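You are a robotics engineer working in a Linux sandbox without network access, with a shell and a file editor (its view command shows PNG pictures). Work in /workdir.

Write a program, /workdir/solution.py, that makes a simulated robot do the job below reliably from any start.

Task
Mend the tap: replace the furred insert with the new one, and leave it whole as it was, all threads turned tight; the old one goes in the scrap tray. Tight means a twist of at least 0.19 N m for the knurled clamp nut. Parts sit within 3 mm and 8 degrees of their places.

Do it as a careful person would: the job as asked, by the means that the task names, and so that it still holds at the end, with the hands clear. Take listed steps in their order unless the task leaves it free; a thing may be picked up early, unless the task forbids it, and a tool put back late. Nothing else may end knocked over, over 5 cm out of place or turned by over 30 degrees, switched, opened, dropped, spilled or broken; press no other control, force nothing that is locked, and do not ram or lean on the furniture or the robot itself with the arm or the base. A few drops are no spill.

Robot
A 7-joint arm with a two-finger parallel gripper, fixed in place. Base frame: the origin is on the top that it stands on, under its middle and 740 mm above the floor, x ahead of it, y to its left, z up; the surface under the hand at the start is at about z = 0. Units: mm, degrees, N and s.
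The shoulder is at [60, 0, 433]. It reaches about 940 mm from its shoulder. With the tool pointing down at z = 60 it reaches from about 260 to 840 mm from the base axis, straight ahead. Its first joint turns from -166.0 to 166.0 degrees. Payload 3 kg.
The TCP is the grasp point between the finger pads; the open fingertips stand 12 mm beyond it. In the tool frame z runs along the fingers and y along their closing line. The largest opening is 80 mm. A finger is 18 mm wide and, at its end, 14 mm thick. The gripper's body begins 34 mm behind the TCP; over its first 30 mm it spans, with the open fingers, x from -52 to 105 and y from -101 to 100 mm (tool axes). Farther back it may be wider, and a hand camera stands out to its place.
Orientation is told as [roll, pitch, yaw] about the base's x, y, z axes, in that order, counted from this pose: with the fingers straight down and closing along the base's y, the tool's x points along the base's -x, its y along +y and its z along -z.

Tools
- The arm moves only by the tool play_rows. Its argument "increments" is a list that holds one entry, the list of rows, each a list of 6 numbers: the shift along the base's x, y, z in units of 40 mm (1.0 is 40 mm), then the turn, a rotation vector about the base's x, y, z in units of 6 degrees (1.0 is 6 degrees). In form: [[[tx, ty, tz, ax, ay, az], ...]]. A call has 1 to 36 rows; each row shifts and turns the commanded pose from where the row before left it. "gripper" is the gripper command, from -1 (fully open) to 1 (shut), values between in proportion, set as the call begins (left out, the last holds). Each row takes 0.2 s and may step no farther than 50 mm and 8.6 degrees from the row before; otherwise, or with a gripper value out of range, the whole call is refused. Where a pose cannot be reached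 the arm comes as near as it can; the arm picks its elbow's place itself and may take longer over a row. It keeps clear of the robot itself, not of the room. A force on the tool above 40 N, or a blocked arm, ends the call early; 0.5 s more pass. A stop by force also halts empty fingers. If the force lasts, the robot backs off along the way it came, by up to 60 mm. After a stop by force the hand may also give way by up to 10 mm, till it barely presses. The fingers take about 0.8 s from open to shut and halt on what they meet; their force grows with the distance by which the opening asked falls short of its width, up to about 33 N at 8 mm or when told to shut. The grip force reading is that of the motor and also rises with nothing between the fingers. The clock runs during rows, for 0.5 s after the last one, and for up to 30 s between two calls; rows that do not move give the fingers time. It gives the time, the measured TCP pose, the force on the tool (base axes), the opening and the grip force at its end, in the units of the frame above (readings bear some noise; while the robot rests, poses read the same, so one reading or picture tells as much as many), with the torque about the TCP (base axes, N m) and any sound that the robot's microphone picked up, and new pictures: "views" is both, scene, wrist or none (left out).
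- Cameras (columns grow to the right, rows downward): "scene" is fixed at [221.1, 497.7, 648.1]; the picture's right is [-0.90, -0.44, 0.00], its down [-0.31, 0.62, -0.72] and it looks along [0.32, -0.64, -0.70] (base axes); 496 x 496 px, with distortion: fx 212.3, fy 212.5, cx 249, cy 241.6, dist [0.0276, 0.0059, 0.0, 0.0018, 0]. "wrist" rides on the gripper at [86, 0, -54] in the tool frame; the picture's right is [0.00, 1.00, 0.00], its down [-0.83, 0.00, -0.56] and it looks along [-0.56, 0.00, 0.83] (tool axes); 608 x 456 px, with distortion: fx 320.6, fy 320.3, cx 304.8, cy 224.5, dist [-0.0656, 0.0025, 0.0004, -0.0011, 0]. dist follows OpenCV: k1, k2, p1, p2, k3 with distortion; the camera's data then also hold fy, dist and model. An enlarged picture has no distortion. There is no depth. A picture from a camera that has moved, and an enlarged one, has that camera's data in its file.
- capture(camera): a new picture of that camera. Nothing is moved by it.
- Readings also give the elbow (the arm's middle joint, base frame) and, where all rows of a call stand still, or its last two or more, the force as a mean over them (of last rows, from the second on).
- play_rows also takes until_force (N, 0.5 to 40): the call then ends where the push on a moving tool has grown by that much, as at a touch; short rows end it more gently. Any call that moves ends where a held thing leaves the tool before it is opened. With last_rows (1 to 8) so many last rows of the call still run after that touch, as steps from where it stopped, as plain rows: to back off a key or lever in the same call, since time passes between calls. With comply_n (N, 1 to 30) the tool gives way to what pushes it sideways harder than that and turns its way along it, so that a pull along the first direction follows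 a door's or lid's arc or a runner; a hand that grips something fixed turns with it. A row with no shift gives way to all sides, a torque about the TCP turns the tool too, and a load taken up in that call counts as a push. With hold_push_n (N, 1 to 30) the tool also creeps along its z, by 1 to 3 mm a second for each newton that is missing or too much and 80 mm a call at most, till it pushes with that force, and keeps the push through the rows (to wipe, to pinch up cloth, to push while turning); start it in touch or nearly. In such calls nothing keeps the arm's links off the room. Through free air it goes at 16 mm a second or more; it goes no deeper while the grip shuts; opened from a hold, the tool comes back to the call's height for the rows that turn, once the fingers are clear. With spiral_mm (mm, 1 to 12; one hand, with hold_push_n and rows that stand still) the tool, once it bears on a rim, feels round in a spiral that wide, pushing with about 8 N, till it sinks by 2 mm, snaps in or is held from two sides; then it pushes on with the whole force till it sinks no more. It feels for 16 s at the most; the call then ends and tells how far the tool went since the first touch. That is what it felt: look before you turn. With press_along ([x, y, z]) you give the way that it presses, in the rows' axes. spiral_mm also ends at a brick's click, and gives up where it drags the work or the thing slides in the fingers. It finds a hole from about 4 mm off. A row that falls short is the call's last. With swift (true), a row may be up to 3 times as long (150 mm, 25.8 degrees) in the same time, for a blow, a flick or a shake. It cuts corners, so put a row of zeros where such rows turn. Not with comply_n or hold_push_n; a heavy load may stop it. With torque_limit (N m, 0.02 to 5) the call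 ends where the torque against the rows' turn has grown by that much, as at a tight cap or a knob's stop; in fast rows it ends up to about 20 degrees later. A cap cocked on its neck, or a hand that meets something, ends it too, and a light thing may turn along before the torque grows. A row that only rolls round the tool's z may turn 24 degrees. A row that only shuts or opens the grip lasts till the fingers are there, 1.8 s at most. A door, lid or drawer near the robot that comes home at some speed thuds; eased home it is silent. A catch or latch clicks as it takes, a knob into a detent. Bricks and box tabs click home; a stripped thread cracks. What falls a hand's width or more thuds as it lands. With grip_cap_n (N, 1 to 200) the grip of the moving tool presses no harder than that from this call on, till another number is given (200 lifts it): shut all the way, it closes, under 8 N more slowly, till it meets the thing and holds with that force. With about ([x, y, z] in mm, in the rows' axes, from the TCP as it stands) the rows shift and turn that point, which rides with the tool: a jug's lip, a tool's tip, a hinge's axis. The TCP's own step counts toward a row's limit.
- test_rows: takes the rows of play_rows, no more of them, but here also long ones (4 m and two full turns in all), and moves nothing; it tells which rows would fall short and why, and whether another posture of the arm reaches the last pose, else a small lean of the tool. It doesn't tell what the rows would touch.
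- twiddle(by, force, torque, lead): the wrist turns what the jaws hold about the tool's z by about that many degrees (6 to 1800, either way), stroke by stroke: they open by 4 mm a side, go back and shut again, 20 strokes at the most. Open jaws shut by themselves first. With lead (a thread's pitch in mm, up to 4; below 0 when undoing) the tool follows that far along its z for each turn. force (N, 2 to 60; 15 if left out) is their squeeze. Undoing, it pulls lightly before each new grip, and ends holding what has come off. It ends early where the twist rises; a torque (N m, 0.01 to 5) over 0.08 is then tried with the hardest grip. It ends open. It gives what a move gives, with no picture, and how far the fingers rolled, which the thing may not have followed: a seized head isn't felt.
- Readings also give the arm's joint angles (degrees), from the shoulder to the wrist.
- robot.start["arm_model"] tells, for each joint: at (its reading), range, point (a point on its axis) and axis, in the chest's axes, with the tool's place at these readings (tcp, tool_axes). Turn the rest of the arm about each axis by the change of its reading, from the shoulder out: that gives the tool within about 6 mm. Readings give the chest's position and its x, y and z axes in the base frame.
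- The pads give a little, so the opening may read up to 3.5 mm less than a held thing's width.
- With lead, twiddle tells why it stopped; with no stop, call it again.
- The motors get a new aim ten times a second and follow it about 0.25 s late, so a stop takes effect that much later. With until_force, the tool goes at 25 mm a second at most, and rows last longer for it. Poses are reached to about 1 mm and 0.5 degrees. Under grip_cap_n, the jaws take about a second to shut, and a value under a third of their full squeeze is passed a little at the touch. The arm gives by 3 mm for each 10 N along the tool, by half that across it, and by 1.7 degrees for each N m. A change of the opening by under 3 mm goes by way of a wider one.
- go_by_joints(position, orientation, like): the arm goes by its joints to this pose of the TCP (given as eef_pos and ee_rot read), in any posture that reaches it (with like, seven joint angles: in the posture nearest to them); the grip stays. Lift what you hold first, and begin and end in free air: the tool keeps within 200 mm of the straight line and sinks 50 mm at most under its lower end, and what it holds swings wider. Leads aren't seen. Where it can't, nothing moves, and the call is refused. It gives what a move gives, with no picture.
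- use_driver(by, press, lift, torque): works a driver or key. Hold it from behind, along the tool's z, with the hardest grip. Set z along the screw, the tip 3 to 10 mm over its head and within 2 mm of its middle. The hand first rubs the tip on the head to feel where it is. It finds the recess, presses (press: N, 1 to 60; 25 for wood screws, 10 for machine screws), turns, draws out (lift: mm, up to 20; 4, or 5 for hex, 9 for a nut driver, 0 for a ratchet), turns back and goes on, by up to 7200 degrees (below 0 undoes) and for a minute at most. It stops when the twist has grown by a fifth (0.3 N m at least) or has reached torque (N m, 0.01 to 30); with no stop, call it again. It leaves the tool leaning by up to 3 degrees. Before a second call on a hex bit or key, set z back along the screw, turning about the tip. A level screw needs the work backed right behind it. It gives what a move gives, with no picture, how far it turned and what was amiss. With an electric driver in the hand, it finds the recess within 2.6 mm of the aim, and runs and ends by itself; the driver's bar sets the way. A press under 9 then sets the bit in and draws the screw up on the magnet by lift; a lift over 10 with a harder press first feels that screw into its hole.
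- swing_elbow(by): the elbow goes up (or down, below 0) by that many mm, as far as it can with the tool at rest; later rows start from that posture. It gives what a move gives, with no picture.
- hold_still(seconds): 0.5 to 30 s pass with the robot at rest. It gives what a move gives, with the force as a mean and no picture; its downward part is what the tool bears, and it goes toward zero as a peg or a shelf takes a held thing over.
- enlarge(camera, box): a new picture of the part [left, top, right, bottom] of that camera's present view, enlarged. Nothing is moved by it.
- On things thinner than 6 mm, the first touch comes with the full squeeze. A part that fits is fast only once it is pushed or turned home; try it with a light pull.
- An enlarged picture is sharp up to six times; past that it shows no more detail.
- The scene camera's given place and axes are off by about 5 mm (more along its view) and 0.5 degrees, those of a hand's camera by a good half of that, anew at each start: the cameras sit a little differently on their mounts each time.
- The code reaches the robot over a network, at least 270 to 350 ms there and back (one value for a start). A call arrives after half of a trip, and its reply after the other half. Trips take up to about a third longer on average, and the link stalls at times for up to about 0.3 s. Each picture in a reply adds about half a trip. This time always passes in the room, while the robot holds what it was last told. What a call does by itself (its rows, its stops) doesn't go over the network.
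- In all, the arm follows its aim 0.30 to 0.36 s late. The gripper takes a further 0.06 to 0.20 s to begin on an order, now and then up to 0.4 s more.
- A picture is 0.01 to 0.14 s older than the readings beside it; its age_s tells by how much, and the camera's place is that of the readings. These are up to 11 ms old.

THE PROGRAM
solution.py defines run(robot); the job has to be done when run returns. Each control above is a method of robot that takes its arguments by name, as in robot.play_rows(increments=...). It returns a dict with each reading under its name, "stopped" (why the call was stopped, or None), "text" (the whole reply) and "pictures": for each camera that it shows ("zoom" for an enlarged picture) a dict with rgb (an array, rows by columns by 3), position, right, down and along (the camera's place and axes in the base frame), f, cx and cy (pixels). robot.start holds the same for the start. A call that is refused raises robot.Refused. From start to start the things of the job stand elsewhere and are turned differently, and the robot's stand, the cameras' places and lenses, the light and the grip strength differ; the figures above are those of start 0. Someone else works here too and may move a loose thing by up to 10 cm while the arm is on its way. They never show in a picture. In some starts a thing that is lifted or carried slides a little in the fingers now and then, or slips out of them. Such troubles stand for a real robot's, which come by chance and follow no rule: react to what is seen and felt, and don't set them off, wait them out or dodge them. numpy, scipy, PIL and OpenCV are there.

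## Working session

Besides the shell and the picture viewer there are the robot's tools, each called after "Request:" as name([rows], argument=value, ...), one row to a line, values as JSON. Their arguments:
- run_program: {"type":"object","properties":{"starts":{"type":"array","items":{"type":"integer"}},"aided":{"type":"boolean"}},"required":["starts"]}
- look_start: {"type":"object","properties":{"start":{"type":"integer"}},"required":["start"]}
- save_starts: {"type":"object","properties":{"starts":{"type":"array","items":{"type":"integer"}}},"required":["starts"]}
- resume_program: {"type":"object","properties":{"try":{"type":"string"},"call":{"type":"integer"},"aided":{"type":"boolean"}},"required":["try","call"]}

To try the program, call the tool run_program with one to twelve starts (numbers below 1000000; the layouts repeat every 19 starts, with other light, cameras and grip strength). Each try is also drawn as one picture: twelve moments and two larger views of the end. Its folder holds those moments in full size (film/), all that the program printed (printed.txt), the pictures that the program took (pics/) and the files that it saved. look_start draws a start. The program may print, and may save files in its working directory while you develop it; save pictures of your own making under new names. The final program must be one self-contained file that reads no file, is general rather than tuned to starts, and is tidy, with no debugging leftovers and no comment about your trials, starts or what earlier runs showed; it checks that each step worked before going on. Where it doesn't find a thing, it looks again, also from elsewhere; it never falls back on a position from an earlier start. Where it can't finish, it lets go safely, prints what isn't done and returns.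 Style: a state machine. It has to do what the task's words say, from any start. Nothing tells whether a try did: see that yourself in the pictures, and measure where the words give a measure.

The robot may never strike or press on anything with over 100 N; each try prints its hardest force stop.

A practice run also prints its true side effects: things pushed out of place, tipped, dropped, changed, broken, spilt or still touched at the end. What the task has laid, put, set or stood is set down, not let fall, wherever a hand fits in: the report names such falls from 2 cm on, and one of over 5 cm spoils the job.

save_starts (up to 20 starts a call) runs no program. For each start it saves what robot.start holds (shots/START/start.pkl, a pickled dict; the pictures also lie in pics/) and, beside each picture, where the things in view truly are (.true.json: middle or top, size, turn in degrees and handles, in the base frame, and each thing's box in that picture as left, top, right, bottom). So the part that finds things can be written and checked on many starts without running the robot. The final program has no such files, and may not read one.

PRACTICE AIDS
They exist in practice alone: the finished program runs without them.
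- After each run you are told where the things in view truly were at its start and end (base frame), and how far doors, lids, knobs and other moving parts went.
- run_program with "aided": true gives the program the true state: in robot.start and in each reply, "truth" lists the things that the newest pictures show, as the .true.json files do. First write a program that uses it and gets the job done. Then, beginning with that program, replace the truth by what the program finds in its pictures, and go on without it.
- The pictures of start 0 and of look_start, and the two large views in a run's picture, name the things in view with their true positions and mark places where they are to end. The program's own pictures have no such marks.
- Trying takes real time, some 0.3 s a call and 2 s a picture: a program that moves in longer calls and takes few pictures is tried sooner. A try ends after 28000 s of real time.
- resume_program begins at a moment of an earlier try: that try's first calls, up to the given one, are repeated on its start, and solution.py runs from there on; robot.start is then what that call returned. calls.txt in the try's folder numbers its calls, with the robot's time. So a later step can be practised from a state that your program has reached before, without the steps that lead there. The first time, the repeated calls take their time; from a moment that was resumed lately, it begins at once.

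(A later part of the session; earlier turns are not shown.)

```bash
cd /workdir; cat build.sh; wc -l src/*; cat src/a_geometry.py src/b_things.py
```

```text
#!/bin/bash
# build.sh [dev|final]
cat src/[a-y]_*.py > mend.py
[ "$1" = dev ] && cat mend.py src/z_dev.py > solution.py
[ "$1" = final ] && cp mend.py solution.py
python3 -c "import mend"
  173 src/a_geometry.py
  100 src/b_things.py
  344 src/c_vision.py
  239 src/d_arm.py
  246 src/e_bench.py
  415 src/f_job.py
   82 src/z_dev.py
 1599 total
"""Mends a mixer tap: strips it, swaps the furred insert and builds it up again.

Units are mm, degrees, N and s. Poses are 4 x 4 matrices in the base frame.
"""
import math
from contextlib import suppress
from dataclasses import dataclass, field
from functools import partial
from itertools import chain, islice, product

import cv2
import numpy as np
from numpy.linalg import inv, norm
from scipy import ndimage
from scipy.optimize import least_squares
from scipy.spatial.transform import Rotation


# ---------------------------------------------------------------- geometry

def pose(place=(0, 0, 0), yaw=0.0, pitch=0.0, roll=0.0):
    matrix = np.eye(4)
    matrix[:3, :3] = Rotation.from_euler("xyz", [roll, pitch, yaw], degrees=True).as_matrix()
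    matrix[:len(place), 3] = place
    return matrix


def nudge(change):
    """The pose made of a shift and a rotation vector in degrees."""
    matrix = pose(change[:3])
    matrix[:3, :3] = Rotation.from_rotvec(change[3:], degrees=True).as_matrix()
    return matrix


def jogged(matrix, change):
    """A pose shifted and turned on the spot, in the base's axes."""
    return nudge(np.r_[matrix[:3, 3] + change[:3], change[3:]]) @ moved_to(matrix, (0, 0, 0))


def raised(matrix, z):
    return pose((0, 0, z)) @ matrix


def moved_to(matrix, place):
    moved = matrix.copy()
    moved[:len(place), 3] = place
    return moved


def apart(a, b):
    """The level distance between two poses."""
    return norm(a[:2, 3] - b[:2, 3])


def apply(matrix, points):
    return np.asarray(points, float) @ matrix[:3, :3].T + matrix[:3, 3]


def wrap(angle, period=360.0):
    return (angle + period / 2) % period - period / 2


def yaw_of(matrix):
    return math.degrees(math.atan2(matrix[1, 0], matrix[0, 0]))


def tilt_of(matrix):
    return math.degrees(math.acos(np.clip(matrix[2, 2], -1, 1)))


def heading(angle):
    return np.array([math.cos(math.radians(angle)), math.sin(math.radians(angle))])


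def circle(radius, z, x=0.0, y=0.0):
    """Points of a level circle, each with its tangent."""
    a = np.linspace(0, 2 * np.pi, int(np.clip(3 * radius, 12, 64)), endpoint=False)
    c, s = np.cos(a), np.sin(a)
    return np.c_[x + radius * c, y + radius * s, z + 0 * a, -s, c, 0 * a]


def line(start, end, spacing=2.0):
    """Points of a straight edge, each with its tangent."""
    start, end = np.array(start, float), np.array(end, float)
    length = norm(end - start)
    share = np.linspace(0, 1, int(np.clip(length / spacing, 5, 40)) + 2)[1:-1, None]
    return np.hstack([start + share * (end - start), 0 * share + (end - start) / length])


def rectangle(x0, x1, y, z, corner=0.0, spacing=2.0):
    """The four sides of a level rectangle, without its rounded corners."""
    return [line((x0 + corner, -y, z), (x1 - corner, -y, z), spacing),
            line((x1, corner - y, z), (x1, y - corner, z), spacing),
            line((x1 - corner, y, z), (x0 + corner, y, z), spacing),
            line((x0, y - corner, z), (x0, corner - y, z), spacing)]


def posts(x, y, z0, z1):
    """The four upright edges of a block."""
    return [line((i * x, j * y, z0), (i * x, j * y, z1)) for i in (-1, 1) for j in (-1, 1)]


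class Shape:
    """A thing's look: its sharp edges, and the solids that may hide them.

    drums are (radius, bottom, top) about the z axis, blocks (x0, x1, half width, bottom, top).
    """

    def __init__(self, edges=(), drums=(), blocks=()):
        self.edges, self.drums, self.blocks = list(edges), list(drums), list(blocks)

    def __add__(self, other):
        return Shape(self.edges + other.edges, self.drums + other.drums,
                     self.blocks + other.blocks)

    def raised(self, z):
        return Shape([edge + [0, 0, z, 0, 0, 0] for edge in self.edges],
                     [(r, z0 + z, z1 + z) for r, z0, z1 in self.drums],
                     [(x0, x1, y, z0 + z, z1 + z) for x0, x1, y, z0, z1 in self.blocks])

    def bare(self):
        """The solids alone."""
        return Shape([], self.drums, self.blocks)

    def boxes(self):
        """The solids' bounding boxes, each as two opposite corners."""
        return ([((-r, -r, z0), (r, r, z1)) for r, z0, z1 in self.drums]
                + [((x0, -y, z0), (x1, y, z1)) for x0, x1, y, z0, z1 in self.blocks])

    def outline(self):
        """Points all over the outside."""
        rings = [circle(r, z) for r, z0, z1 in self.drums for z in np.arange(z1, z0, -20)]
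        rims = [side for x0, x1, y, _, z1 in self.blocks for side in rectangle(x0, x1, y, z1)]
        return np.vstack(self.edges + rings + rims)[::3, :3]

    def seen_from(self, eye):
        """The edge points that can be seen from a place, with their tangents."""
        edges = np.vstack(self.edges + self.flanks(eye))
        return edges[~self.hides(edges[:, :3], eye)]

    def flanks(self, eye):
        """The outlines of the drums that are seen from their side."""
        lines = []
        for radius, z0, z1 in self.drums:
            if norm(eye[:2]) > max(1.7 * abs(eye[2] - z1), 2 * radius):
                for side in (-1, 1):
                    angle = math.atan2(eye[1], eye[0]) + side * math.acos(radius / norm(eye[:2]))
                    x, y = radius * math.cos(angle), radius * math.sin(angle)
                    lines.append(line((x, y, z0), (x, y, z1)))
        return lines

    def hides(self, points, eye, skin=0.4):
        ray = eye - points
        ray[np.abs(ray) < 1e-6] = 1e-6

        def span(axis, low, high):
            ends = (np.array([[low + skin], [high - skin]]) - points[:, axis]) / ray[:, axis]
            return ends.min(0), ends.max(0)

        def crossed(*spans):
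            enter, leave = zip(*spans)
            return np.maximum(np.max(enter, 0), 0) < np.minimum(np.min(leave, 0), 1)

        hidden = np.zeros(len(points), bool)
        flat = (ray[:, :2] ** 2).sum(1)
        nearest = -(points[:, :2] * ray[:, :2]).sum(1) / flat
        miss = ((points[:, :2] + nearest[:, None] * ray[:, :2]) ** 2).sum(1)
        for radius, z0, z1 in self.drums:
            half = np.sqrt(np.maximum((radius - skin) ** 2 - miss, 0) / flat)
            hidden |= crossed((nearest - half, nearest + half), span(2, z0, z1))
        for x0, x1, y, z0, z1 in self.blocks:
            hidden |= crossed(span(0, x0, x1), span(1, -y, y), span(2, z0, z1))
        return hidden


# ---------------------------------------------------------------- the things

# The tap's origin is on the table under its column, with x along the spout.
# A part's origin is the middle of its foot.
PLATE = Shape(rectangle(-73.2, 134, 59, 6.7, 3) + [circle(31.8, 12.2)]
              + [circle(6.1, 8.6, x, y) for x in (-60.2, 119.4) for y in (-45, 45)],
              drums=[(28, 8, 87.5)], blocks=[(-73, 134, 59, 0, 6.5), (0, 126, 13.5, 50, 70)])
SPOUT = Shape(rectangle(30, 125, 12.5, 68)[:3])
SEAT = Shape([circle(20.7, 98), circle(18.6, 98.9), circle(27.7, 87.7)], drums=[(20.7, 88, 98)])
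INSERT = Shape([circle(17.45, 20.85), circle(17.4, 0), circle(4, 21.3, 0, 10.5),
                circle(4, 21.3, 0, -10.5)] + rectangle(-7.9, 7.9, 3, 26.9, 0.7)
               + posts(7.9, 3, 21, 27) + rectangle(-3.6, 3.6, 3.6, 0),
               drums=[(17.4, 0, 21)], blocks=[(-7.9, 7.9, 3, 21, 27)])
STEM = Shape(rectangle(-4.93, 4.93, 4.93, 71.2, 0.7) + posts(4.93, 4.93, 50, 70),
             blocks=[(-5, 5, 5, 45, 71.2)])
BOSS = STEM + Shape([circle(11.65, 45.15)], drums=[(11.9, 30, 45)])
COLLAR = Shape([circle(18.95, 0), circle(18.85, 7.35)], drums=[(18.9, 0, 7.3)])
CORE = BOSS + Shape([circle(17.6, 0.5), circle(17.6, 7.1), circle(17.6, 11.8)],
                    drums=[(17.6, 0, 24)])
CARTRIDGE = CORE + COLLAR.raised(23.4)
NUT = Shape([circle(23.95, 0), circle(21.7, 0), circle(23.95, 54.3), circle(23, 55.45),
             circle(13.25, 55.35)], drums=[(23.95, 0, 54.5)])
SHROUD = Shape([circle(27.8, 0), circle(25.3, 0), circle(25.75, 62.35), circle(13.45, 65.35)],
               drums=[(27.8, 0, 57), (25.7, 57, 62.3)])
RING = Shape([circle(16.35, 0), circle(16.45, 7.15), circle(8.65, 8)], drums=[(16.35, 0, 7.2)])
LEVER = Shape([circle(18.7, 0), circle(16.9, 23.85)] + rectangle(20, 90.5, 7.1, 20.4, 1)[:3]
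              + rectangle(20, 90, 8.8, 18, 1)[::2],
              drums=[(18.7, 0, 22)], blocks=[(0, 91, 7.5, 10, 20)])
BODY = sum((SPOUT.raised(z) for z in (-20, -40, -60)), PLATE + SEAT)   # with no room under it
WHOLE = PLATE + SPOUT + SHROUD.raised(88) + RING.raised(156).bare() + LEVER.raised(163)
TRAY = Shape(rectangle(-64.7, 64.7, 54.7, 23, 12) + rectangle(-60.5, 60.5, 50.5, 25, 9))
TRAY_FLOOR = 4.0

# Weights for the logarithms of red, green and blue: on that colour the sum is 1 over the table's.
BLUE = (-4.5, 0.0, 4.5)
GREEN = (-6.0, 12.0, -6.0)


@dataclass(eq=False)
class Thing:
    """A loose thing: its look, how it is held and fitted, and where it is thought to be."""
    name: str
    shape: Shape
    radius: float
    height: float
    period: int = 0       # the turn after which it looks the same; 0 if it is round
    seat: float = 0.0     # the height of its foot as it sits loose in the tap
    mouth: float = 0.0    # the height that its foot must clear on the way in or out
    grip: float = 0.0     # the TCP's height over its foot
    neck: float = 0.0     # the opening that holds it there
    waist: float = 0.0    # how far from its foot it is taken when it lies on its side
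    crown: float = 0.0    # the height of its foot when it stands on its head
    tint: tuple = None
    likeness: float = 0.7  # the share of its edges that a picture must show
    keeps_turn: bool = True  # whether it goes back turned just as it came out
    rest: np.ndarray = field(default_factory=pose)  # how it lies on a level surface
    sag: np.ndarray = field(default_factory=pose)   # from its seat to its place in the whole tap
    pose: np.ndarray = None

    def fitted(self, tap):
        return raised(tap, self.seat) @ self.sag

    def rests(self, rolls):
        """The ways in which it may come to lie, with so many rolls when it is on its side."""
        rolls = np.linspace(0, self.period, rolls if self.period else 1, endpoint=False)
        sides = [pose((0, 0, self.radius), pitch=90) @ pose(yaw=roll) for roll in rolls]
        head = pose((0, 0, self.crown), pitch=180)
        return [self.rest] + sides * bool(self.waist) + [head] * bool(self.crown)

    def middle(self, placed):
        return apply(placed, (0, 0, self.height / 2))

    @property
    def stands(self):
        return tilt_of(self.pose) < 45

    @property
    def width(self):
        """The opening that holds it as it stands or lies."""
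        return self.neck if self.stands else 2 * self.radius - 1


class Things:
    def __init__(self):
        self.lever = Thing("lever", LEVER, 60, 26, 360, 164.5, 182, 14.5, 37.4, likeness=0.5,
                           rest=pose((0, 0, 2.5), pitch=7), sag=pose(pitch=3))
        self.ring = Thing("heat stop ring", RING, 16.5, 8, 0, 156, 182, 13.5, 31.7, 4)
        self.shroud = Thing("shroud", SHROUD, 28, 66, 0, 88, 182, 63, 55, 44, 65.5, likeness=0.6)
        self.nut = Thing("clamp nut", NUT, 24, 56, 0, 94, 182, 56.5, 47.6, 36, 55.5, likeness=0.6,
                         keeps_turn=False, sag=pose((0, 0, -5)))
        self.collar = Thing("pressure ring", COLLAR, 19, 8, 0, 133.4, 182, 15.5, 37, 4)
        self.cartridge = Thing("cartridge", CARTRIDGE, 18, 72, 90, 110, 116, 46.5, 23.5, 13)
        self.old = Thing("furred insert", INSERT, 17.5, 28, 180, 88, 99, 24.5, 33.6, 10.5, 21)
        self.new = Thing("new insert", INSERT, 17.5, 28, 180, 88, 99, 24.5, 33.6, 10.5, 21, BLUE,
                         keeps_turn=False)
        self.tray = Thing("scrap tray", TRAY, 85, 25, 180, tint=GREEN, likeness=0.4)
        self.stack = [self.lever, self.ring, self.shroud, self.nut, self.cartridge]
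        self.all = self.stack + [self.old, self.new, self.tray]
```

```bash
cd /workdir; cat src/c_vision.py
```

```text
# ---------------------------------------------------------------- vision

# The side views of a finger's tip and of its root: out from the pad, and along the tool.
FINGER_PROFILES = [[(-1, 13), (16, 13), (16, -8), (-1, -8)],
                   [(3, -4), (16, -2), (30, -22), (30, -45), (13, -45), (10, -24)]]
MOUNT_PLAY = np.array([2.8, 2.8, 4.5, 0.3, 0.3, 0.3])   # how far the camera may sit off


class Camera:
    """The hand camera: where it rides on the tool, the error in that, and its colour cast."""

    def __init__(self, picture, tool):
        self.mount = inv(tool) @ self.stated(picture)
        self.lens = picture
        self.table_colour = np.zeros(3)
        self.doubt(np.zeros(6))

    def doubt(self, error):
        """Takes an error as a first guess, of which nothing is known for sure."""
        self.error = error
        self.knowledge = np.diag(MOUNT_PLAY ** -2)

    @staticmethod
    def stated(picture):
        matrix = pose(picture["position"])
        matrix[:3, :3] = np.transpose([picture["right"], picture["down"], picture["along"]])
        return matrix


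def to_pixels(picture, points):
    """Projects points that are given in the camera's own axes."""
    depth = np.maximum(points[..., 2], 1e-3)
    x, y = (np.clip(points[..., i] / depth, -2, 2) for i in (0, 1))
    k1, k2, p1, p2, k3 = picture.get("dist", np.zeros(5))
    r = x * x + y * y
    gain = 1 + r * (k1 + r * (k2 + r * k3))
    x, y = (x * gain + 2 * p1 * x * y + p2 * (r + 2 * x * x),
            y * gain + 2 * p2 * x * y + p1 * (r + 2 * y * y))
    return np.stack([picture["cx"] + picture["f"] * x,
                     picture["cy"] + picture.get("fy", picture["f"]) * y], -1)


def sample(image, pixels, border=cv2.BORDER_CONSTANT):
    pixels = np.asarray(pixels, np.float32)
    return cv2.remap(image, pixels[..., 0], pixels[..., 1], cv2.INTER_LINEAR, borderMode=border)


def slopes(image):
    return [cv2.Scharr(image, cv2.CV_32F, dx, 1 - dx, scale=1 / 32) for dx in (1, 0)]


class View:
    """One picture of the hand camera, with the fingers masked out."""

    def __init__(self, camera, picture, opening):
        self.camera, self.picture = camera, picture
        self.stated = camera.stated(picture)
        self.tool = self.stated @ inv(camera.mount)
        self.rgb = cv2.GaussianBlur(np.asarray(picture["rgb"], np.float32) / 255, (0, 0), 1.0)
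        self.lab = cv2.cvtColor(self.rgb, cv2.COLOR_RGB2Lab)
        self.slopes = slopes(self.lab)
        self.usable = np.zeros(self.rgb.shape[:2], np.uint8)
        self.usable[3:-3, 3:-3] = 1
        for side in (-1, 1):
            for profile in FINGER_PROFILES:
                corners = [(x, side * (opening / 2 + y), z) for y, z in profile for x in (-11, 11)]
                outline = self.project(apply(self.tool, corners)).round().astype(np.int32)
                cv2.fillConvexPoly(self.usable, cv2.convexHull(outline), 0)

    @property
    def frame(self):
        return self.stated @ nudge(self.camera.error)

    @property
    def eye(self):
        return self.frame[:3, 3]

    def project(self, points):
        return to_pixels(self.picture, apply(inv(self.frame), points))

    def shows(self, pixels):
        return sample(self.usable, pixels) > 0

    def colours(self, points):
        """The logarithms of red, green and blue at a grid of points, and which of them show."""
        pixels = self.project(points)
        return np.log(sample(self.rgb, pixels) + 0.016), self.shows(pixels)

    def edge_field(self, points):
        """Edges on a level grid of points: strength and doubled direction as a complex number."""
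        pixels = self.project(points)
        gx, gy = slopes(sample(self.lab, pixels, cv2.BORDER_REPLICATE))
        field = (gx * gx - gy * gy + 2j * gx * gy).sum(-1)
        size = np.sqrt(np.abs(field))
        shown = ndimage.binary_erosion(self.shows(pixels))
        return field / (size + 1e-6) / (size + 2.0) * shown

    def match(self, shape, placed, reach):
        """Pairs a shape's edge points with the picture's edges within reach (mm) of them.

        Gives the points, their pixels, the edge's normal there, a weight, and the pixels to a mm.
        """
        edges = shape.seen_from(apply(inv(placed), self.eye))
        points = apply(placed, edges[:, :3])
        pixels = self.project(points)
        keep = self.shows(pixels[None])[0] if len(edges) else np.zeros(0, bool)
        if keep.sum() < 3:
            return None
        edges, points, pixels = edges[keep], points[keep], pixels[keep]
        along = self.project(apply(placed, edges[:, :3] + 0.1 * edges[:, 3:])) - pixels
        along /= norm(along, axis=1, keepdims=True) + 1e-9
        across = along[:, ::-1] * [1, -1]
        scale = self.picture["f"] / norm(points - self.eye, axis=1)
        width = max(reach * np.median(scale), 2.0)
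        steps = np.arange(-math.ceil(width) - 1, math.ceil(width) + 1.5)
        probes = pixels[:, None] + steps[:, None] * across[:, None]
        gx, gy = (sample(g, probes) for g in self.slopes)
        rise, drift = (norm(gx * d[:, None, :1] + gy * d[:, None, 1:], axis=2)
                       for d in (across, along))
        strength = np.maximum(rise - 2 * drift - 0.15, 0) * self.shows(probes)
        strength = strength / (strength + 1.0)
        before, middle, after = rise[:, :-2], rise[:, 1:-1], rise[:, 2:]
        merit = strength[:, 1:-1] * (middle >= before) * (middle > after)
        index = np.arange(len(edges)), (merit * np.exp(-(steps[1:-1] / width) ** 2)).argmax(1)
        bend = np.minimum(before + after - 2 * middle, -1e-6)[index]
        offset = steps[1:-1][index[1]] + np.clip((before - after)[index] / (2 * bend), -1, 1)
        return edges[:, :3], pixels + offset[:, None] * across, across, merit[index], scale


def search(shape, views, guess, half, cell, turns=(0,), count=1):
    """Tries a shape at every place of a square round a guess; gives the best poses."""
    eye = np.mean([view.eye for view in views], 0)
    edges = shape.seen_from(apply(inv(guess), eye if half < 200 else guess[:3, 3] + [0, 0, 2e3]))
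    edges = edges[np.abs(edges[:, 3:] @ guess[2, :3]) < 0.8]
    edges = edges[::max(1, len(edges) // 160)]
    arms, tangents = edges[:, :3] @ guess[:3, :3].T, edges[:, 3:] @ guess[:3, :3].T
    size = 2 * int(half / cell) + 1
    rim = int(norm(arms[:, :2], axis=1).max() / cell) + 2
    axis = (np.arange(size + 2 * rim) - size // 2 - rim) * cell
    gx, gy = np.meshgrid(axis, axis)
    levels = np.round(arms[:, 2] / cell).astype(int)
    fields = {}
    for level in set(levels):
        grid = np.dstack([gx, gy, 0 * gx + arms[levels == level, 2].mean()]) + guess[:3, 3]
        field = sum(view.edge_field(grid) for view in views)
        fields[level] = [cv2.GaussianBlur(part.astype(np.float32), (0, 0), 0.7)
                         for part in (field.real, field.imag)]
    best, best_turn = np.full((size, size), -np.inf), np.zeros((size, size))
    for turn in turns:
        spin = np.exp(1j * math.radians(turn))
        spots = (arms[:, 0] + 1j * arms[:, 1]) * spin / cell + rim * (1 + 1j)
        facings = -((tangents[:, 0] + 1j * tangents[:, 1]) * spin) ** 2
        score = np.zeros((size, size), np.float32)
        for spot, facing, level in zip(spots, facings, levels):
            i, j = round(spot.imag), round(spot.real)
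            for part, share in zip(fields[level], (facing.real, facing.imag)):
                score += np.float32(share) * part[i:i + size, j:j + size]
        best_turn[score > best] = turn
        best = np.maximum(best, score)
    peaks = np.argwhere(best == ndimage.maximum_filter(best, 7))
    found = []
    for i, j in sorted(peaks, key=lambda peak: -best[tuple(peak)])[:count]:
        placed = pose(yaw=best_turn[i, j]) @ guess
        placed[:3, 3] = guess[:3, 3] + [axis[j + rim], axis[i + rim], 0]
        found.append(placed)
    return found


def refine(shape, views, guess, freedom, reaches=(3, 2, 1.2, 0.8), calibrate=False):
    """Draws a pose onto the edges in the views; gives it and how well they agree (0 to 1).

    freedom holds how far the pose may be off: three shifts and three turns in the base's axes.
    With calibrate, the camera's error is corrected as well.
    """
    camera = views[0].camera
    free = np.flatnonzero(np.r_[freedom, [calibrate] * 6])
    prior = np.zeros((12, 12))
    prior[:6, :6] = np.diag(np.maximum(freedom, 1e-3) ** -2.0)
    prior[6:, 6:] = camera.knowledge
    start = np.r_[np.zeros(6), camera.error]
    state, normal, agreement = start.copy(), prior, 0.0
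    for reach in reaches:
        pairs = [(view, view.match(shape, jogged(guess, state[:6]), reach)) for view in views]
        pairs = [(view, *match) for view, match in pairs if match]
        if not pairs:
            break
        merit, scale = (np.concatenate([pair[i] for pair in pairs]) for i in (4, 5))

        def misses(x):
            placed, eye = jogged(guess, x[:6]), nudge(x[6:])
            return np.concatenate([
                ((to_pixels(view.picture, apply(inv(view.stated @ eye) @ placed, points))
                  - pixels) * across).sum(1) for view, points, pixels, across, _, _ in pairs])

        miss = misses(state)
        jacobian = np.transpose([(misses(state + 0.01 * np.eye(12)[i]) - miss) / 0.01
                                 for i in free])
        noise = np.hypot(0.6, 0.25 * scale)
        step = np.zeros(len(free))
        for _ in range(6):
            left = miss + jacobian @ step
            spread = np.maximum(0.3 * reach * scale, 0.7)
            weight = merit / (1 + (left / spread) ** 2) ** 2 / noise ** 2 / 4
            normal = prior[np.ix_(free, free)] + jacobian.T @ (weight[:, None] * jacobian)
            pull = jacobian.T @ (weight * miss) + (prior @ (state - start))[free]
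            step = -np.linalg.solve(normal, pull)
        state[free] += step
        camera.error = state[6:].copy()
        agreed = (merit > 0.15) & (np.abs(left) < np.hypot(1.0, 0.5 * scale))
        agreement = agreed.sum() / max(len(agreed), 40)
    if calibrate and agreement:
        camera.knowledge = inv(inv(normal)[-6:, -6:])
    return jogged(guess, state[:6]), agreement


def ranked(fits):
    """Tuples in the order of their last entry, the highest first."""
    return sorted(fits, key=lambda fit: -fit[-1])


def colours_on(views, placed, radius, z):
    """The colours that the views show on a circle about a pose."""
    spots = apply(placed, circle(radius, z)[None, :, :3])
    return np.vstack([colours[shown] for colours, shown in (v.colours(spots) for v in views)])


def has_tint(thing, views, placed):
    if thing.tint is None:
        return True
    seen = colours_on(views, placed, 0.7 * thing.radius, 0.75 * thing.height)
    return len(seen) > 0 and np.median((seen - views[0].camera.table_colour) @ thing.tint) > 1


def turns_of(thing, guess, step):
    """The turns about the upright that make a thing at a pose look different."""
    return np.arange(0, 360 if 45 < tilt_of(guess) < 135 else thing.period or 1, step)


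def candidates(thing, views, guesses, half, allowed=lambda placed: True):
    """The poses that a thing may have in a wide square round the guesses, the likeliest first."""
    big = thing.radius > 40
    fits = []
    for guess in guesses:
        turns = turns_of(thing, guess, 5 if big else 15)
        places = search(thing.shape, views, guess, half, 4 if big else 2.5, turns, 100)
        places = (place for place in places if allowed(place) and has_tint(thing, views, place))
        fits += [refine(thing.shape, views, place, [5, 5, 0, 0, 0, 6], (5, 3, 2))
                 for place in islice(places, 6)]
    return [placed for placed, _ in ranked(
        (placed, agreement - apart(placed, guesses[0]) / 2500) for placed, agreement in fits)]


def identify(part, views, guesses, allowed, likeness):
    """A part's pose, however it has fallen, if close views show it near one of the guesses."""
    fits = []
    for guess in guesses:
        turns = turns_of(part, guess, 6)
        for place in search(part.shape, views, guess, 15 + part.height / 2, 1.5, turns, 2):
            if allowed(place) and has_tint(part, views, place):
                placed, agreement = refine(part.shape, views, place, [2, 2, 3, 0, 0, 4])
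                lift = placed[2, 3] - guess[2, 3]
                fits.append((raised(placed, -lift * (abs(lift) < 3.5)), agreement))
    for placed, _ in ranked(fits)[:3]:
        tipped, agreement = refine(part.shape, views, placed, [3, 3, 5, 8, 8, 4], (5, 4, 3, 2, 1.2))
        fits.append((tipped, agreement - 0.06))
    fits = ranked((placed, agreement - tilt_of(placed) / 4000) for placed, agreement in fits)
    return fits[0][0] if fits and fits[0][1] > likeness else None


def turns_near(thing):
    """The turns to try about a thing's expected one."""
    span = min(thing.period / 2, 90 if thing.shape is INSERT else 45)
    return np.arange(-span, span + 1, 3)


def steadied(thing, placed, guess):
    """The cartridge's thin stem tells its turn only roughly, so a small change is not believed."""
    change = wrap(yaw_of(placed) - yaw_of(guess))
    return placed @ pose(yaw=-change) if thing.period == 90 and abs(change) < 6 else placed


def locate(thing, view, guess, half):
    """A standing thing's pose, if the view shows it within half (mm) of a guess."""
    freedom = [2, 2, 0, 0, 0, 5 * bool(thing.period)]
    places = search(thing.shape, [view], guess, half, max(1, half / 15), turns_near(thing), 2)
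    fits = [refine(thing.shape, [view], place, freedom) for place in places + [guess]]
    placed, agreement = max(fits, key=lambda fit: fit[1] - 0.01 * apart(fit[0], guess))
    if agreement < thing.likeness or not has_tint(thing, [view], placed):
        return None
    return steadied(thing, placed, guess)


def locate_held(part, view, guess):
    """A part's pose between the fingers, where it may have turned, sunk or tipped."""
    freedom = np.array([2, 2, 1.5, 0, 0, 5.0 * bool(part.period)])
    place = search(part.shape, [view], guess, 4, 0.5, turns_near(part))[0]
    placed, agreement = refine(part.shape, [view], place, freedom)
    tipped, better = refine(part.shape, [view], placed, freedom + [1, 1, 0, 4, 4, 0])
    if part.shape is LEVER or (tilt_of(inv(placed) @ tipped) > 3 and better > agreement + 0.05):
        placed, agreement = tipped, better
    return steadied(part, placed, guess) if agreement >= part.likeness - 0.15 else None


def find_taps(views, centre, half):
    """The poses that the whole tap may have, each with its agreement, the likeliest first."""
    places = search(WHOLE, views, pose(centre[:2]), half, 5, np.arange(0, 360, 4), 3)
    return ranked(refine(WHOLE, views, place, [8, 8, 3, 0, 0, 5], (8, 5, 3)) for place in places)


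def fit_tap(views, guess):
    """The whole tap's pose and agreement; corrects the camera's error on it."""
    views[0].camera.doubt(views[0].camera.error)
    return refine(WHOLE, views, guess, [20, 20, 0, 0, 0, 10], (8, 6, 4, 3, 3, 2, 1.2), True)


def reconcile(views, centre):
    """Finds the tap in each view alone, and the pose and camera error that fit them all."""
    views[0].camera.doubt(np.zeros(6))
    sights = ranked((view, *find_taps([view], centre, 90)[0]) for view in views)
    corners = [(-73, -59, 0), (134, 59, 0), (0, 0, 180)]

    def misses(x):
        gaps = [apply(view.stated @ nudge(x[3:]) @ inv(view.stated) @ seen, corners)
                - apply(pose(x[:2], x[2]), corners) for view, seen, _ in sights]
        return np.r_[np.ravel(gaps), x[3:] / MOUNT_PLAY]

    best = sights[0][1]
    x = least_squares(misses, np.r_[best[:2, 3], yaw_of(best), np.zeros(6)], loss="cauchy",
                      f_scale=4).x
    views[0].camera.doubt(x[3:])
    return pose(x[:2], x[2])


def cluttered(views, grid):
    """Which points of a grid on the table show something other than the bare top."""
    colours, shown = (np.array(x) for x in zip(*(view.colours(grid) for view in views)))
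    inner = norm(grid - grid.mean((0, 1)), axis=2) < 300
    red, green, blue = np.moveaxis(colours, -1, 0)
    redness, blueness, light = (x - np.median(x[shown & inner])
                                for x in (red - green, blue - green, green))
    bare = shown & (np.abs(redness) < 0.07) & (-0.2 < blueness) & (blueness < 0.045)
    return (bare & (light > -0.5)).sum(0) <= 0.55 * shown.sum(0)
```

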